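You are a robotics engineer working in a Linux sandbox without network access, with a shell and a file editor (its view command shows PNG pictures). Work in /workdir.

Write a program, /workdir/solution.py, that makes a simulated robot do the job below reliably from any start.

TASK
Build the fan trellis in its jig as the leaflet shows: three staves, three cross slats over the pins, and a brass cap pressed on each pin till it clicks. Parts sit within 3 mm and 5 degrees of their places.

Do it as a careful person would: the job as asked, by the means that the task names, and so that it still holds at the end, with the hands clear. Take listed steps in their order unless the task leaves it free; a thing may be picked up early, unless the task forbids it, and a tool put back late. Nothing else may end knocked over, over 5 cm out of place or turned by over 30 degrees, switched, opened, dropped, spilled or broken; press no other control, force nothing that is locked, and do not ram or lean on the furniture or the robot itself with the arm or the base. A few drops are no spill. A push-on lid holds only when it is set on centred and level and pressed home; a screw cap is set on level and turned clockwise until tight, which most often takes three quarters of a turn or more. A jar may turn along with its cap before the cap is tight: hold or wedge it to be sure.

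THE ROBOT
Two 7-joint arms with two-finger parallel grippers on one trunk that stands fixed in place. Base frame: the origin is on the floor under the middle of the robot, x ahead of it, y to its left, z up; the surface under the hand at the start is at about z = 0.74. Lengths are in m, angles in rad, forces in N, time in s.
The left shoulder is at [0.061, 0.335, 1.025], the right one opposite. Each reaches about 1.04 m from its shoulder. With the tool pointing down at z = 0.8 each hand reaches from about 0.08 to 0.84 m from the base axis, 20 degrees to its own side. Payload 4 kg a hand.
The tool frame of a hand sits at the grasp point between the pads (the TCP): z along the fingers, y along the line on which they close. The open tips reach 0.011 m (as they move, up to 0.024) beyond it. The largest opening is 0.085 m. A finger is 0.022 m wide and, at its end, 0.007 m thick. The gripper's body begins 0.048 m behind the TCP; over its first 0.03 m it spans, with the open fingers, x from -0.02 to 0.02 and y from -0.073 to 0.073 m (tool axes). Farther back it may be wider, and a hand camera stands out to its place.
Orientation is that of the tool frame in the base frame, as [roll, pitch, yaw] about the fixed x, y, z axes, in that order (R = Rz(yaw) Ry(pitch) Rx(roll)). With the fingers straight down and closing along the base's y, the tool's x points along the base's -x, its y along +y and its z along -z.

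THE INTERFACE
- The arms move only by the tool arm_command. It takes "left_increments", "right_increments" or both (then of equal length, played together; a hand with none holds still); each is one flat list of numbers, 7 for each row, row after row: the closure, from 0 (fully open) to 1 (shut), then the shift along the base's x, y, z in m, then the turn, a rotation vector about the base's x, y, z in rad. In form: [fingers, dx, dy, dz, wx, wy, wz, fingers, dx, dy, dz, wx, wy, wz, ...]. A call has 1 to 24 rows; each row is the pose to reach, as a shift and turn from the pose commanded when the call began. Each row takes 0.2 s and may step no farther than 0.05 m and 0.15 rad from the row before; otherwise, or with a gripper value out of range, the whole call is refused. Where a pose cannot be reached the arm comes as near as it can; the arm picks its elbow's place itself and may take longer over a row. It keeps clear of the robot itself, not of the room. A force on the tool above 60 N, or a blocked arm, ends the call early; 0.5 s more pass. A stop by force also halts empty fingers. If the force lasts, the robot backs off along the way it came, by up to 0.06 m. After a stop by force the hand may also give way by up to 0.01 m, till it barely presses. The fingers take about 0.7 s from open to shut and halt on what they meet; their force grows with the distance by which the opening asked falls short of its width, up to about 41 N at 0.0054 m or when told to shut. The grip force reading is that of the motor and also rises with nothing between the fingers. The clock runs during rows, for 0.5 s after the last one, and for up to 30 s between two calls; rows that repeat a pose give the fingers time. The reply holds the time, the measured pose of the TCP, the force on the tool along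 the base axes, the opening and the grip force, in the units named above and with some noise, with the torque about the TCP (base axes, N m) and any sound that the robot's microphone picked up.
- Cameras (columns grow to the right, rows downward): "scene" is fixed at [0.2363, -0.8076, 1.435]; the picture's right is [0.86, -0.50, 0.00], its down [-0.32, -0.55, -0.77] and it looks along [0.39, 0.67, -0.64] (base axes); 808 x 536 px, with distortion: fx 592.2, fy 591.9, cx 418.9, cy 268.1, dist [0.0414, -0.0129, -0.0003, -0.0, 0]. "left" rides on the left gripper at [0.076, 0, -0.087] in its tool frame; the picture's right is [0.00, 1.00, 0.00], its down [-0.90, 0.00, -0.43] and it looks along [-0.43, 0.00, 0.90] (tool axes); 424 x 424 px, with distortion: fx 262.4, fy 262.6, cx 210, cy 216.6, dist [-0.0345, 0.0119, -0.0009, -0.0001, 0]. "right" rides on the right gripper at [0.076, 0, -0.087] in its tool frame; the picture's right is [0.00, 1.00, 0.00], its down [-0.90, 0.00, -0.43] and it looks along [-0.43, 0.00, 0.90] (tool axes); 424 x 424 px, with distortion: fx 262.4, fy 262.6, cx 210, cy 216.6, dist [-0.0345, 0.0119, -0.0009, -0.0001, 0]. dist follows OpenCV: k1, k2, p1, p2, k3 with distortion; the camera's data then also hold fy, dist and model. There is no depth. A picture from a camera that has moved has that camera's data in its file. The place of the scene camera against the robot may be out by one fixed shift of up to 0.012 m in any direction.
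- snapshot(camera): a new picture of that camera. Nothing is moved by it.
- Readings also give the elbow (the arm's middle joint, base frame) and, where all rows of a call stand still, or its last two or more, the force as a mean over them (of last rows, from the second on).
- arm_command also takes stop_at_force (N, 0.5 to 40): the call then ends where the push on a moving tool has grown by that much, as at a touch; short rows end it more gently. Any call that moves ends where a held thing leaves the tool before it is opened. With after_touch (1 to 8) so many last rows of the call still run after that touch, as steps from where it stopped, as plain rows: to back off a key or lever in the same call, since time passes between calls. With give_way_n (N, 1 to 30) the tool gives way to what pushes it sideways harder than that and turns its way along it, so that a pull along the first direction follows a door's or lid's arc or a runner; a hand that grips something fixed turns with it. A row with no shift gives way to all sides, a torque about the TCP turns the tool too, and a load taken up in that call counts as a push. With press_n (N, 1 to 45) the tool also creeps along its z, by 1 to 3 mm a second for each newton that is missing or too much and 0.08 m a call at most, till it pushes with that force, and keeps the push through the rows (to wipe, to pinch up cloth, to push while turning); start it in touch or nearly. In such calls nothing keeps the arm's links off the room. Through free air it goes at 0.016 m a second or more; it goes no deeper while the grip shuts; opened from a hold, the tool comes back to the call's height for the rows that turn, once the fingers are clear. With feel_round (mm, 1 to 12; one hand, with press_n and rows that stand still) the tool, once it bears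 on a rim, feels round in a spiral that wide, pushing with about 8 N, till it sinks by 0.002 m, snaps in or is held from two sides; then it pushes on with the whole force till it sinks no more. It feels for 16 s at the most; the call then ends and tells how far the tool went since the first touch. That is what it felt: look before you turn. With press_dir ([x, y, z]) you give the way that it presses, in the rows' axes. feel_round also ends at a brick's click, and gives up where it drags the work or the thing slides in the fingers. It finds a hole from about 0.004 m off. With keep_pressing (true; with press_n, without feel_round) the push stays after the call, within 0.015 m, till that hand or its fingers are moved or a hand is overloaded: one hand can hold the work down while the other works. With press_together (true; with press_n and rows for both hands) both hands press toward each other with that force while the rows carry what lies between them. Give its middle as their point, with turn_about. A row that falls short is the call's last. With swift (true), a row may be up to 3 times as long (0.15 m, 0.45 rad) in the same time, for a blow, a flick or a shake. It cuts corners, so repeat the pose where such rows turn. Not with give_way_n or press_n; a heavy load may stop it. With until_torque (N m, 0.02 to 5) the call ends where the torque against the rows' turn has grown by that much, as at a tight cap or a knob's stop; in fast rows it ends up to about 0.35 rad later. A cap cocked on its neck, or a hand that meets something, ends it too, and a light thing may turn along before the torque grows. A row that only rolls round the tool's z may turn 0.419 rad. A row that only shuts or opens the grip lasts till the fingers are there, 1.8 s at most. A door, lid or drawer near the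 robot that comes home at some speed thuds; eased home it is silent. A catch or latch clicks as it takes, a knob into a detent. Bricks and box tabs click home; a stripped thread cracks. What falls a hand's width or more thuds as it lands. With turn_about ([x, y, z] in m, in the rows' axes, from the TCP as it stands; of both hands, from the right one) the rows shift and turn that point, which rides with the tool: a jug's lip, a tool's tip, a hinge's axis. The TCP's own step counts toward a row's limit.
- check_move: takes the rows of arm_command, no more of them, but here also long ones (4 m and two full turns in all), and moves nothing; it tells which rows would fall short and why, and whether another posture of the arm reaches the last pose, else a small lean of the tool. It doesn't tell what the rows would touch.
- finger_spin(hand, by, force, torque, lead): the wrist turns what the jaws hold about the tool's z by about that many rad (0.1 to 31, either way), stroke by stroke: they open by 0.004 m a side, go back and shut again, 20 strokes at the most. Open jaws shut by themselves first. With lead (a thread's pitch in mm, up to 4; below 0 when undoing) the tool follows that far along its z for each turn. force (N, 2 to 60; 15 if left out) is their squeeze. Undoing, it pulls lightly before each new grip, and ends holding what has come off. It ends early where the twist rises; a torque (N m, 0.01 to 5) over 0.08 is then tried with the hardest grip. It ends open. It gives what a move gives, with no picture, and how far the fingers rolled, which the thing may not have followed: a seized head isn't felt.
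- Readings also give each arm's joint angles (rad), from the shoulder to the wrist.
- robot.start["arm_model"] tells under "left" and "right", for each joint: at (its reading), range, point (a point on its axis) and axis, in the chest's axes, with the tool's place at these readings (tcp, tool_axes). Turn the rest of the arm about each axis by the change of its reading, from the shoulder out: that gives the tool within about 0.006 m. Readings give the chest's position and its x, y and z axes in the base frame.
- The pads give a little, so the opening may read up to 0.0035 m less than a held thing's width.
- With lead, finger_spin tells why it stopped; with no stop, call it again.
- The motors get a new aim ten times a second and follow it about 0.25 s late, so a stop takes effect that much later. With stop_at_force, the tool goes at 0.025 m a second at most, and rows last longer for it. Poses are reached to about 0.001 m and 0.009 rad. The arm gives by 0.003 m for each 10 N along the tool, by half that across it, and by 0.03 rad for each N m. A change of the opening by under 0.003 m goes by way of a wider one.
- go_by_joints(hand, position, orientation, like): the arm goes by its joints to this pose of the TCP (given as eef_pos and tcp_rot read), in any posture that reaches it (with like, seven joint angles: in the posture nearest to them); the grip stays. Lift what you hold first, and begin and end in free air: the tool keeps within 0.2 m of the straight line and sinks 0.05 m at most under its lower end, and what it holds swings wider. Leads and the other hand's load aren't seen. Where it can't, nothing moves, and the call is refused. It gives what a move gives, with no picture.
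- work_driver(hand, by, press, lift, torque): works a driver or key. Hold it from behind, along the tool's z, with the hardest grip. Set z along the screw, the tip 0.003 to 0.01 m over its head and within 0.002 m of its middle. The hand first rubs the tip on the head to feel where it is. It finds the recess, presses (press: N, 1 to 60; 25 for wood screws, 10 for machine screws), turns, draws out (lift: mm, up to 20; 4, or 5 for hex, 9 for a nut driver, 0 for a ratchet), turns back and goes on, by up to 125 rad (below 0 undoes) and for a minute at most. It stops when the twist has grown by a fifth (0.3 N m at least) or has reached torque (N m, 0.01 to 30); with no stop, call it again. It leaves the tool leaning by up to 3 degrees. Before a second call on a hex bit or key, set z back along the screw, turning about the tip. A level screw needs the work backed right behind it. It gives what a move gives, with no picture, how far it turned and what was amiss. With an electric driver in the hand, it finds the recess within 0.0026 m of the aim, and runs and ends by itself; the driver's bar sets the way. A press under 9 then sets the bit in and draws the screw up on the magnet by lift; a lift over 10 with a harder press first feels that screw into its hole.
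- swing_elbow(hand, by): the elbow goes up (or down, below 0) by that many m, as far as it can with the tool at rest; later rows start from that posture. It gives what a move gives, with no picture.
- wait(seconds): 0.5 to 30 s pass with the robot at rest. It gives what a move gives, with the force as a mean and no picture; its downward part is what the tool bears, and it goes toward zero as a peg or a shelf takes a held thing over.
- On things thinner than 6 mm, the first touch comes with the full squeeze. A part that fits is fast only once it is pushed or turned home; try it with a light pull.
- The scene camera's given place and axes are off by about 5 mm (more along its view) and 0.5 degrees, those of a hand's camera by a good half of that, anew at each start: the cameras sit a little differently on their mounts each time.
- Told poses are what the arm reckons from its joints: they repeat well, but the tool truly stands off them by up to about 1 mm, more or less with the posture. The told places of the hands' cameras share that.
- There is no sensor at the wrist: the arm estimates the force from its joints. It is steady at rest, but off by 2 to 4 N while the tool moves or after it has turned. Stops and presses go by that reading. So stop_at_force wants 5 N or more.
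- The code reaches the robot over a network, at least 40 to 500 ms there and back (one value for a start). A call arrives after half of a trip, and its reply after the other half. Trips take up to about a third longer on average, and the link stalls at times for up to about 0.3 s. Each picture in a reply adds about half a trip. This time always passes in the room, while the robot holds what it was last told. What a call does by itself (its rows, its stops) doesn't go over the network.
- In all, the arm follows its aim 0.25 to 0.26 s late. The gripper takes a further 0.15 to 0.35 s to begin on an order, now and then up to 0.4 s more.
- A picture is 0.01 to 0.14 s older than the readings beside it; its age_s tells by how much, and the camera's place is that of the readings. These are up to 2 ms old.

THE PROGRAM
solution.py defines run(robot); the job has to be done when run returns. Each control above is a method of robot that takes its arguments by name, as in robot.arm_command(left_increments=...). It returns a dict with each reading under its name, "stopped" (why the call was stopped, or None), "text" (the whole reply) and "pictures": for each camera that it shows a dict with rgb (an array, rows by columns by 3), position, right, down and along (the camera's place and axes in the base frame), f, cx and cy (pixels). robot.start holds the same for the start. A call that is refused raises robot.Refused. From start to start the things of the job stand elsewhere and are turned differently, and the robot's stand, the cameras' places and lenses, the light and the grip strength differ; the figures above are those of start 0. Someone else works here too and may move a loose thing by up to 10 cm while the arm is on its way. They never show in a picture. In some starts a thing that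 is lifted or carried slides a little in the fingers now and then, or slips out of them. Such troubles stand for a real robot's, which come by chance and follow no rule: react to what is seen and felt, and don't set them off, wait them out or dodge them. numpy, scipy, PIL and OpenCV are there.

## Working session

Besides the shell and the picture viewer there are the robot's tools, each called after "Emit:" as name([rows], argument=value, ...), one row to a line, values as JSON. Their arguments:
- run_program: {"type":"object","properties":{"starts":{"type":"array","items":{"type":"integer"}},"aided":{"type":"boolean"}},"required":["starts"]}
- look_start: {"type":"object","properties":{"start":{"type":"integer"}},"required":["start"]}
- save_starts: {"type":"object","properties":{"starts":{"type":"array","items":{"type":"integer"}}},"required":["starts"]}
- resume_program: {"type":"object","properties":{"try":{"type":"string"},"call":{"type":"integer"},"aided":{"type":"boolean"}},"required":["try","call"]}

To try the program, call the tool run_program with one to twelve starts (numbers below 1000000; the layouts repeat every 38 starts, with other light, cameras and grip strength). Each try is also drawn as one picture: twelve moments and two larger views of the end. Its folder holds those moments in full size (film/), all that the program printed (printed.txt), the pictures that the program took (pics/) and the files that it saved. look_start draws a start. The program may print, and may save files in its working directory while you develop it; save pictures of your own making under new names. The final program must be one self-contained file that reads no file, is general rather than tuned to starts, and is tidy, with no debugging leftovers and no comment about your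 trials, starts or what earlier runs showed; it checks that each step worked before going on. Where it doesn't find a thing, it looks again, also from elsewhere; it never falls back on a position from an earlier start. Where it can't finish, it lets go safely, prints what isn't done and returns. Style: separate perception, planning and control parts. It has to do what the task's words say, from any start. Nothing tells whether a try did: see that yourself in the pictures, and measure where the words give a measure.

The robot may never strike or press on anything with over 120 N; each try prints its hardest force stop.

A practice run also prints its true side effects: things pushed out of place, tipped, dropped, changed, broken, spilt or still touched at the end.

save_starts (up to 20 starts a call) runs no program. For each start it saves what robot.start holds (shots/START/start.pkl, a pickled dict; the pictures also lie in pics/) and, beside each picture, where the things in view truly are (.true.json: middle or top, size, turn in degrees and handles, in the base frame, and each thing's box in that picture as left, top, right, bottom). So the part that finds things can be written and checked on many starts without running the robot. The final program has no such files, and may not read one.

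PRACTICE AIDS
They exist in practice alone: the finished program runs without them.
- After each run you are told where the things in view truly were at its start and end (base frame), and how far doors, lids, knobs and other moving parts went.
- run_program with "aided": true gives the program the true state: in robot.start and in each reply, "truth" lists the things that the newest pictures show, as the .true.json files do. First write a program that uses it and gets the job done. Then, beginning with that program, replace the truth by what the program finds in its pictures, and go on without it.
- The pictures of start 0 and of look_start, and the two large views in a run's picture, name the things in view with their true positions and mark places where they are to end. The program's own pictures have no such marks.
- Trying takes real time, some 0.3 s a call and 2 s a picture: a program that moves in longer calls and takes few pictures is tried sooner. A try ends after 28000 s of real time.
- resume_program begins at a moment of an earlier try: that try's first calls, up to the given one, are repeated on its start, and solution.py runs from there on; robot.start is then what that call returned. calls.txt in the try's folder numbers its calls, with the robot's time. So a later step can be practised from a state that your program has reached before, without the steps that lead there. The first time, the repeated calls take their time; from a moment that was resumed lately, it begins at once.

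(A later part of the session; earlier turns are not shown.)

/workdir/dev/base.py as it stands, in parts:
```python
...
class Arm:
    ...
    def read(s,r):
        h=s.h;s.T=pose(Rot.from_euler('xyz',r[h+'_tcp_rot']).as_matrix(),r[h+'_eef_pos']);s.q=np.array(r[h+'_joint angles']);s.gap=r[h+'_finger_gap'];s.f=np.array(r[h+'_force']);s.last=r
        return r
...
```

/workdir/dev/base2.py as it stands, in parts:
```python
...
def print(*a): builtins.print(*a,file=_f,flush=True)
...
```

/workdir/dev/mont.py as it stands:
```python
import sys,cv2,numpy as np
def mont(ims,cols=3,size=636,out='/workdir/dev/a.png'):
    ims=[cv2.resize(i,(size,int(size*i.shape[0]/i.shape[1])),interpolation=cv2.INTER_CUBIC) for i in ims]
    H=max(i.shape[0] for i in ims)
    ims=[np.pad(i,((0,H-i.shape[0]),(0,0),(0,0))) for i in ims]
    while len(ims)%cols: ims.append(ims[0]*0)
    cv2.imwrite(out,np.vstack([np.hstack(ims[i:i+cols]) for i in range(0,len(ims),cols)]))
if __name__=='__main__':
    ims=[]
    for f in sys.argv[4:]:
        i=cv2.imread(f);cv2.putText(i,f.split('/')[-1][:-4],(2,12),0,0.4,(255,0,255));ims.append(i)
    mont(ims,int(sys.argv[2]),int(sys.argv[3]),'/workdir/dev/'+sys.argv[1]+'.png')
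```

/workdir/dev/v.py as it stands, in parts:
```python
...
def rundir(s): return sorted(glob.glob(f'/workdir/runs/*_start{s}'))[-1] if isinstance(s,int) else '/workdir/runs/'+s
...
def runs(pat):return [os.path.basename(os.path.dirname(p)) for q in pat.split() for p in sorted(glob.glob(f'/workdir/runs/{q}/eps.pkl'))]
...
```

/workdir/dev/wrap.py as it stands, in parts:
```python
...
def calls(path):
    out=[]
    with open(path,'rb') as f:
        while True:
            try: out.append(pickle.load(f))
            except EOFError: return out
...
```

```bash
cd /workdir; wc -l src/*; cat src/70_job.py
```

```text
    20 src/10_head.py
   327 src/20_geometry.py
   282 src/30_fit.py
   606 src/40_detect.py
   504 src/50_plan.py
   163 src/60_arm.py
   463 src/70_job.py
  2365 total
class Job:
    """The steps of the leaflet. Each is checked, and is taken up anew after a setback."""

    TRIES = 10
    HOVER = 37 * MM
    POISE = 5 * MM

    def __init__(self, robot):
        self.arms = [Arm(robot, hand) for hand in ("left", "right")]
        self.bench = Bench()
        self.surveys, self.calibrated, self.fresh, self.pressed_again = 0, [], False, set()
        self.inspected, self.troubles, self.slot, self.focus = set(), [], None, None

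    def build(self):
        """Builds as much as it can, in the leaflet's order; tells whether the last look bears it all out."""
        failures = Counter()
        while True:
            tasks = [task for task in self.bench.open_slots() or ["last look"] if failures[task] < self.TRIES]
            if not tasks:
                return False
            try:
                if not self.fresh:
                    self.clear_hands()
                    self.survey()
                elif isinstance(tasks[0], Slot):
                    self.fill(*self.choose(tasks))
                else:
                    self.last_look()
                    if not self.press_again():
                        return True
            except (Setback, np.linalg.LinAlgError) as setback:
                task = self.slot or tasks[0]
                print(f"{task}: {setback}")
                failures[task] += 1
                self.troubles += [] if self.focus is None else [self.focus]
                self.fresh = False
            self.slot = self.focus = None

    def shunned(self, places):
        """A cost for places near which something went wrong before."""
        return sum((norm(places[..., :2] - place[:2]) < 0.02 for place in self.troubles), np.zeros(places.shape[:-1]))

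    # ---- moving about and looking ----

    def parking(self, arm):
        return frame(pointing_down(0), (0.4, PARKING_Y * arm.chain.side, TABLE_Z + 0.18))

    def park(self, arm):
        if not arm.parked:
            arm.travel(self.parking(arm), Room(self.bench))
            if abs(arm.joints[Chain.SWIVEL]) > 0.4:
                arm.swing_to(self.parking(arm))
            arm.parked = True

    def travel(self, arm, goal, opening=None):
        """Takes an arm to a pose, with the other one out of the way."""
        for other in self.arms:
            if other is not arm:
                self.park(other)
        arm.opening = arm.opening if opening is None else opening
        arm.travel(goal, Room(self.bench))

    def overview(self, arm, places):
        views = []
        for pose in plan_overviews(arm.chain, places, Room(self.bench)):
            self.travel(arm, pose, None if arm.load else FULL_GAP)
            views.append(arm.look())
        return views

    def look_at(self, arm, target, distance, count, slant=0.35):
        views, room = [], Room(self.bench)
        for _ in range(count):
            pose = plan_view(arm.chain, arm.aim, target, distance, 0.35 if views else slant, views, room)
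            if pose is None:
                raise Setback("there is no way to look at it closely")
            self.travel(arm, pose, FULL_GAP)
            views.append(arm.look())
        return views

    def survey(self):
        """Finds everything on the table anew, from other viewpoints each time."""
        dx, dy = 0.03 * np.sin(2.4 * self.surveys), 0.05 * np.sin(1.7 * self.surveys)
        self.surveys += 1
        places = [(0.46, 0.42), (0.63, 0.42), (0.8, 0.42), (0.8, 0.13), (0.63, 0.13), (0.46, 0.13)]
        views = {}
        for arm in self.arms:
            views[arm] = self.overview(arm, [(x + dx, (y + dy) * arm.chain.side) for x, y in places])
            if arm not in self.calibrated:
                calibrate(views[arm])
        every = [view for arm in self.arms for view in views[arm]]
        top = TopView(every)
        if not self.bench.find_fixtures(top, every):
            raise Setback("the board or the jig is not to be seen")
        for arm in reversed(self.arms):
            if arm not in self.calibrated:
                self.calibrate(arm, views[arm])
        self.bench.find_parts(top, every)
        trace("survey", *self.bench.bodies())
        self.fresh = True

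    def calibrate(self, arm, earlier):
        """Finds the camera's seat and the arm's sag on the jig, and corrects earlier views."""
        jig = self.bench.jig
        views = self.look_at(arm, jig.place, 0.24, 3)
        if not all(self.bench.track([view]) for view in views):
            raise Setback("the jig is not where it was")
        calibrate(views, jig)
        underside = carry(jig.pose, box(steps(165, 5), steps(110, 5), (-12,)))
        sag = np.clip((underside[:, 2] - resting_z(underside, [self.bench.board])).min(), -5 * MM, 5 * MM)
        trace("calibrated", arm.hand, sag / MM, offset(CAMERA_MOUNT, arm.camera.local) / slack(1, 1))
        arm.sag, arm.aim, jig.local = sag, shift(z=-sag) @ arm.aim, shift(z=-sag) @ jig.local
        for view in earlier:
            view.told = view.local = shift(z=-sag) @ view.told
        self.calibrated.append(arm)

    def nearest_arm(self, place):
        return min(self.arms, key=lambda arm: norm(place - arm.chain.shoulder) + 0.12 * arm.parked)

    def last_look(self):
        """Checks the whole trellis; the hand stays high above it."""
        jig, arm = self.bench.jig, self.nearest_arm(self.bench.jig.place)
        views = self.look_at(arm, jig.place, 0.24, 2) + self.overview(arm, [jig.place[:2]])
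        if not self.bench.track(views):
            raise Setback("the jig is not where it was")
        self.bench.review(views)
        if self.bench.open_slots():
            raise Setback("a part is not in its place")

    def unclicked(self):
        """How many of the caps on the pins are not known by their sound to be home."""
        return sum(slot.shape is CAP for slot in self.bench.built) - sum(arm.clicks for arm in self.arms)

    def press_again(self):
        """While some cap is not home, presses one more of them; tells whether it did."""
        slots = [slot for slot in self.bench.built if slot.shape is CAP and slot not in self.pressed_again]
        if not slots or self.unclicked() <= 0:
            return False
        self.press_with_tips(self.bench.built[slots[-1]], slots[-1])
        self.pressed_again.add(slots[-1])
        return True

    def inspect(self, part, placed):
        """Looks at a loose part from several sides; gives the views."""
        self.focus, arm = part.place, self.nearest_arm(part.place)
        if part.shape is CAP:
            views = self.look_at(arm, part.place, 0.17, 3, slant=0)
        else:
            views = self.look_at(arm, part.place, 0.22 if part.shape in STAVES else 0.19, 2)
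        on_jig = JIG.solids[0].distance(carry(inverse(self.bench.jig.pose), part.place) * (1, 1, 0)) < 1 * MM
        if on_jig and not self.bench.track(views, part):
            raise Setback("the jig is not where it was")
        if not (placed and self.bench.confirm(views, part, 0.6) or self.bench.identify(views, part)):
            raise Setback(f"the {part.shape.name} is not where it was")
        self.inspected.add(part)
        return views

    # ---- one part ----

    def choose(self, slots):
        """The slot to fill next, and the part to fill it with."""
        alike = STAVES if slots[0].shape in STAVES else SLATS if slots[0].shape in SLATS else (CAP,)
        needed = sum(slot.shape in alike for slot in self.bench.empty_slots())
        options = []
        for rank, part in enumerate(part for part in self.bench.loose if part.shape in alike):
            unsure = part.shape in STAVES and part not in self.inspected
            for turn_of_slot, slot in enumerate(slot for slot in slots if part.shape is slot.shape or unsure):
                distance = norm(part.place - self.bench.seat(slot)[:3, 3])
                doubt = 1.5 * (part.shape is not slot.shape or rank >= needed) + self.shunned(part.place)
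                # What lies on top of other things, or nearly in a slot already, comes first.
                urgency = 30 * part.place[2] * (part.shape is not CAP) + 3 * (distance < 0.015)
                options.append((distance + doubt + 0.1 * turn_of_slot - urgency, slot, part))
        if not options:
            raise Setback("no such part is to be seen")
        return min(options, key=lambda option: option[0])[1:]

    def fill(self, slot, part):
        """Works on a part until it sits in a slot or clicks home, unless it proves of another kind."""
        self.slot, placed = slot, False
        for attempt in range(7):
            views = self.inspect(part, placed and slot.shape is not CAP)
            if part.shape is not slot.shape:
                return
            if self.bench.sits_in(part, slot):
                if slot.shape is CAP:
                    self.press_with_tips(part, slot)
                break
            self.bench.ground(part)
            part, placed, clicked = self.advance(part, slot, views, choosy=attempt == 0)
            if clicked:
                break
        else:
            raise Setback("the part does not come to sit right")
        self.bench.build_in(part, slot)
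        trace("BUILT", str(slot))

    def advance(self, part, slot, views, choosy):
        """Moves a part into its slot, or else to a free spot where it can be gripped better.

        Gives the part, whether it went into the slot, and whether it clicked.
        """
        if choosy and self.shunned(part.place) % 3 == 2:
            self.drag(part)
            return part, False, False
        lie, room = Lie(part), Room(self.bench, part)
        seats = seatings(self.bench.seat(slot), slot.shape)
        to_slot = lie.upright and plan_transfer(self.arms, lie, lambda grasp: (seats, 0), room)
        to_hand = lie.needs_both_hands and plan_transfer(self.arms, lie, lambda grasp: (meetings(lie, room), 0), room)
        if to_hand:
            return self.put_aside(self.hand_over(self.pick(to_hand, part, views))), False, False
        awkward = not to_slot or choosy and to_slot.cost > 10
        to_spot = awkward and plan_regrasp(self.arms, self.bench, part, slot, self.shunned)
        if to_spot:
            return self.set_down(self.pick(to_spot, part, views), to_spot.end), False, False
        if not to_slot:
            self.drag(part)
            return part, False, False
        part, clicked = self.place(self.pick(to_slot, part, views), slot)
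        return part, True, clicked

    def pick(self, transfer, part, views):
        """Grips a loose part as a transfer says; gives the arm that holds it."""
        arm, grasp = transfer.arm, transfer.grasp
        self.travel(arm, shift(z=self.HOVER) @ transfer.start @ grasp.tool, grasp.opening + 0.02)
        views = [view for view in views if view.camera is arm.camera] + [arm.look()]
        if not self.bench.confirm(views, part, 0.35 if part.shape is CAP else 0.45):
            raise Setback(f"the {part.shape.name} has been moved")
        self.bench.ground(part)
        start = frame(transfer.start[:3, :3], part.place) if part.shape is CAP else Lie(part).frames[0]
        goal = start @ grasp.tool
        arm.set_fingers(grasp.opening)
        above = shift(z=20 * MM) @ goal
        arm.follow(glide(arm.aim, above, 10 * MM) + glide(above, goal, 5 * MM) + [goal])
        trace("down", arm.lag / MM)
        if arm.lag[2] > 2.5 * MM:
            raise Setback("the fingers came down on something")
        arm.grip(transfer.lie, grasp)
        self.bench.loose.remove(part)
        self.focus = None
        return arm

    def hand_over(self, giver):
        """Passes a long part to the other hand, which takes it a side further round; gives that arm."""
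        taker, room = next(arm for arm in self.arms if arm is not giver), Room(self.bench)
        plan = plan_handover(giver, taker, room)
        if plan is None:
            raise Setback("the hands cannot meet to turn the part over")
        held, lie, grasp, taken = plan

        def way_out(arm, pose):
            back = pose @ shift(z=-0.04)
            return back, shift(y=0.15 * arm.chain.side) @ back

        self.travel(giver, held @ giver.grasp.tool)
        back, aside = way_out(taker, taken @ grasp.tool)
        taker.opening = grasp.opening + 0.01
        taker.travel(aside, room)
        taker.slide(back, 0.02)
        taker.slide(taken @ grasp.tool, 5 * MM)
        taker.grip(lie, grasp)
        giver.release()
        back, aside = way_out(giver, giver.aim)
        giver.slide(back, 8 * MM)
        giver.slide(aside, 0.03)
        return taker

    def let_go(self, arm):
        """Opens the fingers and lifts them clear; gives the part, which now counts as loose."""
        part = Body(arm.load.shape, arm.pose @ arm.load.local)
        self.bench.loose.append(part)
        arm.release()
        arm.rise(self.HOVER)
        return part

    def set_down(self, arm, end):
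        """Sets the held part down; if it touches early here as it did elsewhere, it merely hangs low."""
        self.focus, goal = end[:3, 3], end @ arm.grasp.tool
        self.travel(arm, shift(z=self.HOVER) @ goal)
        above = shift(z=20 * MM) @ goal
        arm.follow(glide(arm.aim, above, 6 * MM) + glide(above, goal, 4 * MM) + [goal])
        trace("set down", arm.lag / MM)
        if arm.lag[2] > 6 * MM and arm.balked is None:
            arm.balked = end[:3, 3]
            raise Setback("the part touches down too early")
        return self.let_go(arm)

    def put_aside(self, arm):
        """Sets the held part down on a free spot nearby; gives the part."""
        spots, free = free_spots(self.bench, arm.load.shape)
        places = spots[free][:, :3, 3]
        costs = spot_costs(places, arm.pose[:3, 3], arm.load.shape) + 3 * self.shunned(places)
        if arm.balked is not None:
            costs += 3 * (norm(places - arm.balked) < 0.12)
        ends = settings_down(arm.lie, np.eye(4), spots[free], costs)
        _, end = cheapest(arm.chain, *ends(arm.grasp), arm.grasp, Room(self.bench))
        if end is None:
            raise Setback("there is no free spot for the held part")
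        return self.set_down(arm, end)

    def place(self, arm, slot):
        """Puts the held part into its slot; gives the part, and whether it clicked home."""
        clicks = arm.clicks
        for _ in range(3):
            seat = self.take_aim(arm, slot)
            if seat is None:
                self.find_jig(arm)
            elif slot.shape is CAP and self.set_on_pin(arm, seat):
                self.press(arm, clicks, 40)
                return self.let_go(arm), arm.clicks > clicks
            elif slot.shape is not CAP and self.lower(arm, seat):
                return self.let_go(arm), False
        raise Setback("the part does not go in")

    def take_aim(self, arm, slot):
        """Hovers over a slot; gives the pose that the load is to take, or None if the jig is gone."""
        seat = self.bench.seat(slot)
        _, end = cheapest(arm.chain, seatings(seat, slot.shape), 0, arm.grasp, Room(self.bench))
        if end is None:
            raise Setback("the slot cannot be reached with this grip")
        height = self.HOVER - carry(slot.local, slot.shape.corners)[:, 2].min()
        views = []
        for pose in plan_aiming(arm.chain, shift(z=height) @ end @ arm.grasp.tool, slot.shape, Room(self.bench)):
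            self.travel(arm, pose)
            views.append(arm.look())
            if not self.bench.track(views, arm.load):
                return None
        if not self.bench.track_load(views, arm.load, arm.gripped):
            raise Setback("the part does not sit right in the fingers")
        found = self.bench.find_pin(views, slot, arm.load) if slot.shape is CAP else self.bench.seat(slot)
        if found is None:
            raise Setback("the pin is not bare")
        found = found @ inverse(seat) @ end
        goal = found @ inverse(arm.load.local)
        if not arm.chain.allows(arm.chain.track(goal, arm.joints), 0.03):
            raise Setback("the slot cannot be reached as the part now sits in the fingers")
        arm.slide(shift(z=height) @ goal, 10 * MM)
        return found

    def find_jig(self, arm):
        """Looks round for a jig that has been moved, with the load still in the hand."""
        views = self.overview(arm, self.bench.jig.place[:2] + [(-0.05, 0.1), (0.1, 0.1), (0.1, -0.1), (-0.05, -0.1)])
        if not views or not self.bench.find_fixtures(TopView(views), views, arm.load):
            raise Setback("the jig is not where it was")

    def over(self, pose, height):
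        return shift(*self.bench.jig.pose[:3, 2] * height) @ pose

    def lower(self, arm, seat):
        """Lowers a stave or slat home, feeling round if it catches lightly; tells whether it got there."""
        goal = seat @ inverse(arm.load.local)
        arm.home_in(self.over(goal, 25 * MM if arm.load.shape in SLATS else 14 * MM))
        for depth in (1, 3, 5):
            target = self.over(goal, -depth * MM)
            arm.slide(target, 2.5 * MM)
            trace("lowered", arm.lag / MM)
            if arm.lag[2] > 0.7 * MM:
                break
        for radius in (1 * MM, 2 * MM):
            if 3.2 * MM < arm.lag[2] < 8 * MM:
                angles = np.arange(13) * np.pi / 6
                arm.follow([shift(radius * np.cos(a), radius * np.sin(a)) @ target for a in angles] + [target] * 2)
                trace("WIGGLED", arm.lag / MM)
        return arm.lag[2] <= 3.2 * MM

    def set_on_pin(self, arm, seat):
        """Brings the cap's mouth over the pin's tip, lets it centre itself there, and grips it anew."""
        goal, tool = seat @ inverse(arm.load.local), arm.grasp.tool
        lowest = carry(tool, hand_points(round(arm.grasp.width, 3)))[:, 2].min()
        deep = replace(arm.grasp, tool=shift(z=-5 * MM - lowest) @ tool)
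        for x, y in ((0, 0), (1.5, 0), (-1.5, 0), (0, 2), (0, -2)):
            tried = shift(*seat[:3, :3] @ (x * MM, y * MM, 0)) @ goal
            arm.home_in(self.over(tried, 13 * MM))
            arm.slide(self.over(tried, 6.3 * MM), 2 * MM)
            trace("entered", arm.lag / MM)
            if arm.lag[2] < 2.2 * MM:
                arm.release()
                arm.slide(self.over(seat @ deep.tool, 1.5 * MM), 2 * MM)
                arm.grip(arm.lie, deep)
                return True
            arm.slide(self.over(tried, 13 * MM), 2 * MM)
        return False

    def press(self, arm, clicks, most):
        """Presses down in short steps, until a step after a new click or up to `most` newtons.

        It then eases off to a light push, so as not to pull the cap loose again.
        """
        up, start, rest = self.bench.jig.pose[:3, 2], arm.pose[:3, 3], arm.force
        for _ in range(16):
            drift, clicked = arm.pose[:3, 3] - start, arm.clicks > clicks
            arm.slide(shift(*-3 * MM * up - 0.6 * (drift - up * (drift @ up))) @ arm.aim, 2 * MM)
            if clicked or (arm.force - rest) @ up > most:
                break
        trace("press", (arm.pose[:3, 3] - start) / MM, arm.lag / MM, arm.force - rest, arm.clicks - clicks)
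        arm.slide(frame(arm.aim[:3, :3], start + up * ((arm.pose[:3, 3] - start) @ up - 2.5 * MM)), 4 * MM)

    def reach_with_tips(self, place, part):
        """Brings the tips of shut fingers just over a place on a part; gives the arm."""
        plan = plan_touch(self.arms, place, Room(self.bench, part))
        if plan is None:
            raise Setback(f"no hand gets at the {part.shape.name}")
        arm, pose = plan
        self.travel(arm, shift(z=25 * MM) @ pose, opening=0)
        arm.home_in(shift(z=self.POISE) @ pose)
        return arm

    def press_with_tips(self, cap, slot):
        """Presses home a cap that stands on its pin."""
        arm = self.reach_with_tips(carry(self.bench.seat(slot), 7.5 * MM * UP), cap)
        self.press(arm, arm.clicks, 45)
        arm.rise(self.HOVER)

    def drag(self, part):
        """Draws a part that cannot be gripped into the open, with the finger tips lightly on it."""
        way = plan_drag(part, self.nearest_arm(part.place).chain.hub, Room(self.bench, part))
        top = np.r_[part.place[:2], resting_z(part.place[None], [part])]
        arm = self.reach_with_tips(top + 4 * MM * unit(way), part)
        for depth in (self.POISE + 1 * MM, *[1.5 * MM] * 4):
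            arm.slide(shift(z=-depth) @ arm.aim, 2 * MM)
            if arm.lag[2] > 1.2 * MM:
                break
        arm.slide(shift(*way) @ arm.aim, 3 * MM)
        trace("DRAGGED", way / MM, arm.lag / MM)
        arm.rise(self.HOVER)
        part.local = shift(*0.7 * way) @ part.local

    def clear_hands(self):
        """Sets down what a hand still holds, and lifts the hands clear of all things."""
        for arm in self.arms:
            if arm.load and arm.holds():
                self.put_aside(arm)
            arm.load = self.focus = None
            if arm.aim[2, 3] < TABLE_Z + 0.11:
                arm.rise(TABLE_Z + 0.12 - arm.aim[2, 3])

    def begin(self):
        """Brings both elbows up and the hands out to the sides."""
        for arm in self.arms:
            with suppress(Setback):
                arm.swing_to(self.parking(arm))
                arm.parked = True

    def finish(self):
        """Leaves both hands empty and clear; with no free spot, a load is set down where it is."""
        with suppress(Setback):
            self.clear_hands()
        for arm in (arm for arm in self.arms if arm.load):
            with suppress(Setback):
                arm.slide(shift(z=TABLE_Z - arm.aim[2, 3]) @ arm.aim, 4 * MM, stop_at_force=6)
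            with suppress(Setback):
                self.let_go(arm)


def run(robot):
    job = Job(robot)
    job.begin()
    try:
        done = job.build()
    finally:
        job.finish()
    undone = [str(slot) for slot in job.bench.empty_slots()]
    undone += ["the last look"] if not (done or undone) else []
    undone += [f"the click of {job.unclicked()} of the caps"] if job.unclicked() > 0 else []
    print("Not done: " + ", ".join(undone) if undone else "The trellis is built, and all six caps have clicked home.")
```

```bash
cd /workdir; cat src/60_arm.py; cat dev/mk.sh; cat dev/x_pop.py
```

```text
# ==================================================================================================
# CONTROL
# ==================================================================================================

class Setback(Exception):
    """A step did not work out; the job looks round again and takes it up anew."""


class Arm:
    """One arm with its gripper and camera.

    `aim` is the pose that it was last told to take; `sag` is how far it stands below its readings.
    `balked` is where its load last touched down too early, if it did.
    `clicks` counts the caps heard to snap home during its calls, less those heard to pop loose.
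    """

    ROWS_PER_CALL = 22

    def __init__(self, robot, hand):
        self.robot, self.hand = robot, hand
        chest = frame_of(robot.start["chest axes"], robot.start["chest position"])
        self.chain = Chain(robot.start["arm_model"][hand], chest)
        self.camera = Camera(hand)
        self.opening, self.sag, self.parked, self.clicks = FULL_GAP, 0.0, False, 0
        self.load = self.grasp = self.lie = self.balked = None
        self._read(robot.start)
        self.aim = self.pose

    def _read(self, reply):
        axes = Rotation.from_euler("xyz", reply[f"{self.hand}_tcp_rot"]).as_matrix()
        self.pose = shift(z=-self.sag) @ frame(axes, reply[f"{self.hand}_eef_pos"])
        self.joints = np.array(reply[f"{self.hand}_joint angles"])
        self.force = np.array(reply[f"{self.hand}_force"])
        self.gap = reply[f"{self.hand}_finger_gap"]
        self._listen(reply)

    def _listen(self, reply):
        heard = str(reply.get("heard"))
        self.clicks += heard.count("snap") + heard.count("click") - heard.count("pop")

    @property
    def lag(self):
        """How far the tool is held off its aim; the arm is springy, so this tells of a push."""
        return self.pose[:3, 3] - self.aim[:3, 3]

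    @property
    def gripped(self):
        """The load's pose in the tool frame as the fingers closed on it."""
        return inverse(self.grasp.tool) @ self.lie.local

    def _command(self, control, goal, **arguments):
        try:
            reply = control(**arguments)
        except self.robot.Refused as refusal:
            raise Setback(f"a move of the {self.hand} arm was refused: {refusal}") from refusal
        self._read(reply)
        self.aim = self.pose if reply["stopped"] else goal
        if reply["stopped"]:
            raise Setback(f"the {self.hand} arm was stopped: {reply['stopped']}")
        if self.load and not self.holds():
            raise Setback(f"the {self.load.shape.name} is no longer in the fingers")

    def holds(self):
        return self.gap > self.grasp.width / 2

    def follow(self, poses, **options):
        closure = float(np.clip(1 - self.opening / FULL_GAP, 0, 1))
        for first in range(0, len(poses), self.ROWS_PER_CALL):
            batch = poses[first:first + self.ROWS_PER_CALL]
            rows = [[closure, *(pose[:3, 3] - self.aim[:3, 3]), *rotvec(pose[:3, :3] @ self.aim[:3, :3].T)]
                    for pose in batch]
            options[f"{self.hand}_increments"] = np.ravel(rows).tolist()
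            self._command(self.robot.arm_command, batch[-1], **options)

    def slide(self, goal, step, **options):
        """Goes straight to a pose nearby, by `step` a row, and comes to rest."""
        self.follow(glide(self.aim, goal, step) + [goal], **options)

    def home_in(self, goal):
        """Goes to a pose in free air nearby, and makes up for what it falls short by."""
        for _ in range(4):
            self.slide(goal, 5 * MM)
            lag = self.lag
            self.aim = shift(z=-lag[2]) @ self.pose
            if norm(lag[:2]) < 0.3 * MM:
                break
        self.aim = shift(z=np.clip(self.lag[2], -1 * MM, 1 * MM)) @ self.aim

    def rise(self, height):
        """Goes up, square to the jaws so that the fingers sweep nothing along."""
        across = self.aim[:3, 1]
        self.slide(shift(*height * unit(UP - across * across[2])) @ self.aim, 10 * MM)

    def set_fingers(self, opening):
        self.opening = opening
        self.follow([self.aim])

    def grip(self, lie, grasp):
        self.set_fingers(0)
        trace("grip", self.gap / MM, self.lag / MM)
        if not -4 * MM < self.gap - grasp.width < lie.excess:
            self.set_fingers(grasp.opening)
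            raise Setback(f"the fingers did not close on the {lie.shape.name}")
        self.lie, self.grasp, self.balked = lie, grasp, None
        self.load = Body(lie.shape, self.gripped, hand=self.hand)

    def release(self):
        self.load = None
        self.set_fingers(self.grasp.opening)

    def swing_to(self, goal):
        """Goes by the joints to a pose in free air, which also brings the elbow up."""
        joints = self.chain.posture(goal)
        if joints is None:
            raise Setback(f"the {self.hand} arm has no posture for a pose")
        self._command(self.robot.go_by_joints, goal, hand=self.hand, like=joints.tolist(),
                      position=(goal[:3, 3] + self.sag * UP).tolist(),
                      orientation=Rotation.from_matrix(goal[:3, :3]).as_euler("xyz").tolist())

    def travel(self, goal, room):
        """Goes to a pose over all that lies about, with room for a long load to slide down unseen."""
        points = hand_points(round(self.gap if self.load else self.opening, 2))
        if self.load:
            sliding = shift(z=0 if self.load.shape is CAP else 12 * MM)
            points = np.vstack([points, carry(sliding @ self.load.local, self.load.shape.corners)])

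        def go(pose):
            route = plan_route(self.chain, self.joints, self.aim, pose, points, room, 0.025 if self.load else 0.045)
            if route:
                self.follow(route + [pose])
            return bool(route)

        self.parked = False
        if not go(goal):
            hub = at_hub(self.chain, self.aim, straight=True)
            if not go(hub):
                self.rise(0.06)
                self.slide(hub, 0.03)
            with suppress(Setback):
                self.swing_to(hub)
            if not go(goal):
                self.swing_to(at_hub(self.chain, goal, straight=True))
                if not go(goal):
                    raise Setback(f"the {self.hand} arm finds no way to its goal")
        for _ in range(2):
            miss = offset(goal, self.pose)
            if norm(miss[:3]) < 3 * MM and norm(miss[3:]) < 1.5 * DEG:
                return
            trace("SHORT", miss / slack(1, 1))
            self.aim = self.pose
            if norm(miss[:3]) < 15 * MM:
                self.slide(goal, 5 * MM)
        self.aim = self.pose
        raise Setback(f"the {self.hand} arm fell short of its goal")

    def look(self):
        reply = self.robot.snapshot(camera=self.hand)
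        self._listen(reply)
        view = View(reply["pictures"][self.hand], self.camera, self.gap, self.sag)
        self.aim = view.told
        return view


#!/bin/bash
# mk.sh clean | dev [drop chance,most drops] [extra.py]
cd /workdir
if [ "$1" = clean ]; then cat src/*.py | grep -v '^ *trace(' > solution.py; else
cat src/*.py $3 > solution.py; echo "
import sys;sys.path.insert(0,'/workdir/dev');import wrap as _w;_w.DROPS[:]=${2:-0,0};run=_w.wrap(run,globals())" >> solution.py; fi
python -m py_compile solution.py

_place, _n = Job.place, [0]
def place(self, arm, slot):
    if slot.shape is CAP:
        _n[0] += 1
        if _n[0] == 2:
            keep = Job.press
            Job.press = lambda *a: None
            try: return _place(self, arm, slot)[0], True
            finally: Job.press = keep
    return _place(self, arm, slot)
Job.place = place
```

```bash
cd /workdir; ls; ls -d runs/* 2>/dev/null | tail -20; cat dev/t38.py; cat dev/lg; cat dev/chk; cat dev/cl.py; cat dev/ed.py
```

```text
__pycache__
dev
pics
runs
shots
solution.py
src
start0
runs/021_start139
runs/021_start140
runs/021_start141
runs/021_start142
runs/021_start143
runs/021_start144
runs/021_start145
runs/021_start146
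runs/021_start147
runs/021_start148
runs/021_start149
runs/021_start150
runs/022_start136
runs/022_start140
runs/022_start151
runs/023_start136
runs/024_start152
runs/024_start153
runs/024_start155
runs/024_start186
# all sounds of each try, and the caps' heights over their slats in the last picture's truth
exec(open('/workdir/dev/v.py').read())
for r in runs(sys.argv[1]):
    C=calls(rundir(r)+'/calls.pkl');S=[(c[0][0],c[2]['heard']) for c in C if isinstance(c[2],dict) and c[2].get('heard')]
    T=max([c[2].get('truth') or [] for c in C if c[0]=='snapshot'][-3:],key=len);caps=np.array([t['centre'] for t in T if 'cap' in t['name']]);res=''
    if len(caps)==6:
        A=np.c_[caps[:,:2],np.ones(6)];res=np.round((caps[:,2]-A@np.linalg.lstsq(A,caps[:,2],rcond=None)[0])/MM,1).max()
    print(r,' '.join(('' if k=='a' else k+':')+{'snap':'s'}.get(h,h) for k,h in S),res)
#!/bin/bash
# lg RUN from to [width]
awk -F'[][ ]' -v a=$2 -v b=$3 '$2>=a && $2<=b' /workdir/runs/$1/log.txt | grep -v 'JOINTS' | cut -c1-${4:-150}
#!/bin/bash
# chk RUNPREFIX : anomalies and clicks per try
for d in /workdir/runs/$1*; do echo "$(basename $d) clicks: $(grep '\] press' $d/log.txt | awk '{printf "%s",$NF}') $(grep -oE 'WIGGLED|SHORT|HEARD.*|DRAGGED|handover|set down|review' $d/log.txt | sort | uniq -c | tr -s ' \n' ' ')"; done
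# cl.py RUN from to : raw calls
exec(open('/workdir/dev/v.py').read())
C=calls(rundir(sys.argv[1])+'/calls.pkl')
for a,b in zip(sys.argv[2::2],sys.argv[3::2]):
  for n in range(int(a),int(b)+1):
    name,kw,r=C[n]
    if name=='snapshot':continue
    h=kw.get('hand') or [k for k in kw if 'incr' in k][0].split('_')[0]
    if isinstance(r,str):print(n,name,{k:np.round(v,2) if k!='hand' else v for k,v in kw.items()},r);continue
    print(n,name[:3],h[0],len(kw.get(h+'_increments',[]))//7,(np.array(r[h+'_eef_pos'])*1e3).round(),np.array(r[h+'_tcp_rot']),'q',np.array(r[h+'_joint angles']),'F',np.array(r[h+'_force']).round(),r['stopped'] or '',r.get('heard') or '',r['text'].split('\n')[0][:150] if 'short' in r['text'] or 'reach' in r['text'] else '')
class F:
    def __init__(s,k):
        import glob;s.p=glob.glob(f'/workdir/src/{k}*')[0];s.s=open(s.p).read()
    def __enter__(s):return s
    def __exit__(s,t,*a):
        if t is None:open(s.p,'w').write(s.s)
    def r(s,a,b):
        assert s.s.count(a)==1,(s.s.count(a),a);s.s=s.s.replace(a,b)
    def span(s,a,b,new):
        assert s.s.count(a)==1,(s.s.count(a),a);i=s.s.index(a);j=s.s.index(b,i+1) if b else len(s.s);s.s=s.s[:i]+new+s.s[j:]
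```

```bash
cd /workdir; python dev/t38.py '024_*' ; python dev/t38.py '021_*'; python dev/t38.py '020_*'
```

```text
024_start152 s s s s s s 0.7
024_start153 s s s s s 0.7
024_start155 s s s s s s 0.7
024_start186 s s s s s s 0.5
021_start139 s s s s s s -0.0
021_start140 s s s s s s 0.3
021_start141 s s s s s s 0.0
021_start142 s s s s s s 0.0
021_start143 s s s s s pop s 0.7
021_start144 s s s s s s 0.0
021_start145 s s s s s s 0.0
021_start146 s s s s s s 0.0
021_start147 s s s s s s 0.0
021_start148 s s s s s s 0.5
021_start149 s s s s s s 0.0
021_start150 s s s s s s 0.2
020_start127 s s pop s s s s s 0.4
020_start128 s s s s s pop s 0.7
020_start129 s s s s s s 0.0
020_start130 s s s s s s -0.0
020_start131 s s s s s s 0.0
020_start132 s s s s s s 0.0
020_start133 s s s s s s -0.0
020_start134 s s s s s s 0.0
020_start135 s s s s s s -0.0
020_start136 s s s s s s 0.3
020_start137 s s s s s s 0.0
020_start138 s s s s s s 0.0
```

```bash
cd /workdir; cat > dev/t39.py <<'E'
# calls around each sound
exec(open('/workdir/dev/v.py').read())
for r in runs(sys.argv[1]):
    C=calls(rundir(r)+'/calls.pkl')
    idx=[i for i,c in enumerate(C) if isinstance(c[2],dict) and c[2].get('heard')]
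    pick=[int(a) for a in sys.argv[2:]] or range(len(idx))
    for k in pick:
        i=idx[k];print(r,'sound',k)
        for n in range(i-7,i+6):
            name,kw,rep=C[n]
            if name=='snapshot' or isinstance(rep,str):print(n,name);continue
            h=kw.get('hand') or [k for k in kw if 'incr' in k][0].split('_')[0]
            rows=np.array(kw.get(h+'_increments',[0]*7)).reshape(-1,7)
            print(n,len(rows),'cl %.2f'%rows[-1,0],(rows[-1,1:4]*1e3).round(1),(np.array(rep[h+'_eef_pos'])*1e3).round(1),'F',np.array(rep[h+'_force']).round(),'gap %.1f'%(rep[h+'_finger_gap']*1e3),rep['stopped'] or '',rep.get('heard') or '')
E
python dev/t39.py 024_start152 1 2; python dev/t39.py 024_start155 1;  grep -n "cap" runs/024_start152/*.txt | tail -30 | cut -c1-200
```

```text
024_start152 sound 1
253 2 cl 1.00 [-0.8  0.3  0. ] [525.8 -15.  820.8] F [-1. -2. -1.] gap 14.7  
254 2 cl 1.00 [ 0.1 -0.7  0. ] [526.  -16.1 821.1] F [-2. -1. -1.] gap 14.7  
255 2 cl 1.00 [-0.1  0.4  0. ] [525.4 -15.7 820.9] F [-2. -1. -2.] gap 14.7  
256 5 cl 1.00 [ 0.5  0.  -6.8] [525.9 -15.5 814.1] F [-2. -2. -2.] gap 14.7  
257 1 cl 0.67 [0. 0. 0.] [525.9 -15.5 814. ] F [-2. -2. -2.] gap 27.5  
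258 4 cl 0.67 [-0.8 -0.2 -5. ] [525.4 -15.8 809.2] F [-2. -2. -2.] gap 27.5  
259 1 cl 1.00 [0. 0. 0.] [525.4 -15.8 809.4] F [-2. -1. -1.] gap 14.4  
260 1 cl 0.67 [0. 0. 0.] [525.4 -15.7 809.4] F [-1. -2. -2.] gap 28.5  snap
261 5 cl 0.67 [ 0. -0. 37.] [525.6 -15.7 845.8] F [-2. -0. -3.] gap 28.5  
262 12 cl 0.00 [-102.2 -342.9  -20.1] [ 422.8 -358.3  825.7] F [-2. -2. -2.] gap 85.1  
263 snapshot
264 17 cl 0.00 [ 4.5 22.1  0.8] [ 427.4 -336.7  826.1] F [-2. -2. -0.] gap 85.1  
265 snapshot
024_start152 sound 2
281 2 cl 1.00 [0.3 0.1 0. ] [ 626.5 -109.5  820. ] F [-2. -1. -2.] gap 14.7  
282 5 cl 1.00 [ 0.1  0.1 -6.8] [ 626.8 -109.4  813.8] F [-1. -1. -2.] gap 14.7  
283 1 cl 0.67 [0. 0. 0.] [ 626.8 -109.3  813.8] F [-1. -0. -2.] gap 28.0  
284 4 cl 0.67 [-1.4 -0.3 -4.7] [ 625.1 -109.3  808.6] F [-1. -1. -1.] gap 28.0  
285 1 cl 1.00 [0. 0. 0.] [ 625.1 -109.3  808.7] F [-1. -2. -1.] gap 14.7  
286 3 cl 1.00 [ 0. -0. -3.] [ 625.5 -109.3  808.5] F [-2. -2.  4.] gap 14.7  
287 3 cl 1.00 [-0.2 -0.  -3. ] [ 625.8 -109.6  808.2] F [-2. -2.  8.] gap 14.7  
288 3 cl 1.00 [-0.4  0.2 -3. ] [ 625.6 -109.8  807.3] F [-3. -3.  9.] gap 14.7  snap
289 3 cl 1.00 [-0.3  0.3 -3. ] [ 625.9 -109.9  807.2] F [-4. -3. 13.] gap 14.7  
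290 4 cl 1.00 [ 0.8 -0.1  8.1] [ 626.  -109.8  807.3] F [-2. -2.  3.] gap 14.7  
291 1 cl 0.67 [0. 0. 0.] [ 626.  -109.9  807.3] F [-1. -0. -1.] gap 27.5  
292 5 cl 0.67 [-0.1  0.2 37. ] [ 624.8 -108.8  842.1] F [-2. -1. -2.] gap 27.5  
293 12 cl 0.00 [ 112.5 -336.1  -14.5] [ 737.1 -445.5  827.4] F [-2. -2. -1.] gap 85.1  
024_start155 sound 1
273 2 cl 1.00 [-0.3  0.8  0. ] [415.6  14.4 818.4] F [1. 3. 1.] gap 14.7  
274 2 cl 1.00 [-0.1 -0.6  0. ] [415.7  14.4 818.5] F [2. 4. 2.] gap 14.7  
275 2 cl 1.00 [-0.2 -0.6  0. ] [414.9  13.4 818.4] F [1. 4. 2.] gap 14.7  
276 5 cl 1.00 [ 0.8  0.4 -7.3] [415.5  13.5 811. ] F [1. 3. 2.] gap 14.7  
277 1 cl 0.67 [0. 0. 0.] [415.5  13.6 811.1] F [1. 3. 2.] gap 28.5  
278 4 cl 0.67 [ 0.3  0.1 -4.9] [415.8  13.8 805.7] F [2. 3. 3.] gap 28.0  
279 1 cl 1.00 [0. 0. 0.] [415.9  13.9 806. ] F [1. 2. 3.] gap 14.5  
280 1 cl 0.67 [0. 0. 0.] [415.9  13.8 806. ] F [2. 2. 2.] gap 28.5  snap
281 5 cl 0.67 [-0.9  0.7 37. ] [415.   14.3 843.3] F [2. 2. 0.] gap 28.0  
282 14 cl 0.00 [ 183.6 -386.6  -14.6] [ 598.4 -372.1  828.3] F [1. 3. 2.] gap 85.3  
283 snapshot
284 20 cl 0.00 [ 9.2 42.3  7. ] [ 607.9 -329.3  835.4] F [2. 2. 2.] gap 85.3  
285 snapshot
runs/024_start152/log.txt:32:[41 76s] survey <board e[0.0 0.3 0.9] t0/0> <jig e[-0.3 -0.1 -0.4] t0/0> <short e[-0.6 0.2 1.1] t0/0> <medium e[-0.3 0.3 0.7] t0/0> <long e[-0.2 0.4 1.0] t0/0> <pinned e[-
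runs/024_start152/log.txt:119:[211 383s] accept cap 0.70 0.67 78.2 <cap e[-0.5 0.0 1.5] t3/0>
runs/024_start152/log.txt:121:[214 392s] accept cap 0.71 0.65 82.8 <cap e[-0.5 0.1 1.6] t3/0>
runs/024_start152/log.txt:126:[221 402s] load 0.78 137 [0.4 -0.1 -0.0 0.0 -0.0 0.0] <cap e[-2.0 0.1 0.0] t0/0>
runs/024_start152/log.txt:131:[234 419s] BUILT left cap of the short slat
runs/024_start152/log.txt:132:[240 429s] accept cap 0.84 0.84 80.4 <cap e[-0.4 0.8 2.0] t4/0>
runs/024_start152/log.txt:134:[243 439s] accept cap 0.83 0.75 77 <cap e[-0.4 0.8 1.8] t4/0>
runs/024_start152/log.txt:139:[250 451s] load 0.80 137 [-0.8 -0.3 0.1 0.1 -0.0 -0.0] <cap e[-0.9 0.4 0.8] t0/1>
runs/024_start152/log.txt:143:[261 465s] BUILT left cap of the medium slat
runs/024_start152/log.txt:144:[267 476s] accept cap 0.71 0.71 78.1 <cap e[-0.2 0.5 1.6] t1/0>
runs/024_start152/log.txt:146:[270 483s] accept cap 0.70 0.63 82.5 <cap e[-0.3 0.5 1.7] t1/0>
runs/024_start152/log.txt:151:[277 495s] load 0.66 129 [-1.4 -0.3 -0.1 0.1 -0.0 -0.0] <cap e[-2.6 0.2 0.1] t0/0>
runs/024_start152/log.txt:156:[292 514s] BUILT right cap of the short slat
runs/024_start152/log.txt:157:[298 524s] accept cap 0.82 0.79 80.7 <cap e[-0.4 0.7 2.1] t5/0>
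runs/024_start152/log.txt:159:[301 531s] accept cap 0.83 0.80 76.5 <cap e[-0.3 0.6 1.9] t5/0>
runs/024_start152/log.txt:164:[308 544s] load 0.80 118 [-0.5 -0.1 0.0 0.0 -0.0 -0.0] <cap e[-1.0 -0.0 -0.4] t0/0>
runs/024_start152/log.txt:169:[322 562s] BUILT right cap of the medium slat
runs/024_start152/log.txt:170:[328 574s] accept cap 0.72 0.72 78.6 <cap e[-0.7 -0.1 1.3] t2/0>
runs/024_start152/log.txt:172:[331 581s] accept cap 0.71 0.65 82.4 <cap e[-0.8 -0.0 1.5] t2/0>
runs/024_start152/log.txt:177:[339 595s] load 0.80 130 [-0.9 -0.1 0.0 0.0 -0.0 0.0] <cap e[-1.4 -0.9 -0.6] t0/1>
runs/024_start152/log.txt:182:[352 612s] BUILT left cap of the long slat
runs/024_start152/log.txt:183:[358 625s] accept cap 0.71 0.67 79.5 <cap e[-0.1 0.6 1.5] t2/0>
runs/024_start152/log.txt:185:[360 630s] accept cap 0.71 0.67 78.2 <cap e[-0.1 0.5 1.4] t2/0>
runs/024_start152/log.txt:190:[368 644s] load 0.79 134 [-0.5 -0.1 0.0 0.0 -0.0 -0.0] <cap e[-1.3 0.4 -0.3] t0/1>
runs/024_start152/log.txt:195:[382 661s] BUILT right cap of the long slat
runs/024_start152/log.txt:197:[388 672s] review 0.59 left cap of the long slat
runs/024_start152/log.txt:198:[388 672s] review 0.59 left cap of the medium slat
runs/024_start152/log.txt:199:[388 672s] review 0.57 left cap of the short slat
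runs/024_start152/log.txt:200:[388 672s] SAY The trellis is built, and all six caps have clicked home.
runs/024_start152/printed.txt:1:[388] The trellis is built, and all six caps have clicked home.
```

```bash
cd /workdir; grep -h '\] press' runs/01[5-9]*/log.txt runs/02*/log.txt | sed 's/[][]/ /g' | awk '{print $9, $12, $13}' | sort -n | tail -30; echo; grep -h '\] press' runs/02*/log.txt | sed 's/[][]/ /g' | awk '{print int($12/2)*2}' | sort -n | uniq -c; dev/lg 024_start153 380 440 | head -40
```

```text
12.8 14.3 1
12.9 11.1 1
12.9 12.8 1
12.9 13.7 1
13.0 13.5 1
13.1 13.7 1
13.1 17.3 1
13.2 12.7 1
13.2 13.3 1
13.3 10.7 1
13.4 12.5 1
13.4 14.6 1
13.5 12.1 1
13.5 13.0 1
13.5 14.8 1
13.6 13.3 1
13.7 13.2 1
13.8 14.7 1
13.9 15.1 1
15.2 21.8 1
15.3 15.3 1
24.2 51.3 0
26.9 51.3 0
29.0 41.1 0
30.3 47.3 0
30.8 45.6 0
30.9 46.3 0
32.2 41.0 1
32.4 45.3 0
32.9 45.6 0

      1 8
     31 10
     69 12
     63 14
     18 16
      1 18
      1 20
      1 40
      3 44
      2 46
      2 50
[383 823s] entered [-0.2 0.3 -0.5]
[386 828s] grip 14.4 [0.3 0.2 0.0]
[390 834s] press [0.4 0.1 -3.4] [1.4 0.6 8.6] [-1.3 -1.8 13.8] 1
[393 839s] BUILT right cap of the long slat
[399 850s] track 0.79 0.84 0.95 633 <jig e[1.2 -0.0 0.2] t0/0>
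[416 878s] press [1.3 0.7 -5.7] [4.7 1.0 30.3] [-8.8 -7.7 47.3] 0
[424 895s] track 0.80 0.86 0.95 643 <jig e[0.6 -0.5 -0.1] t0/0>
```

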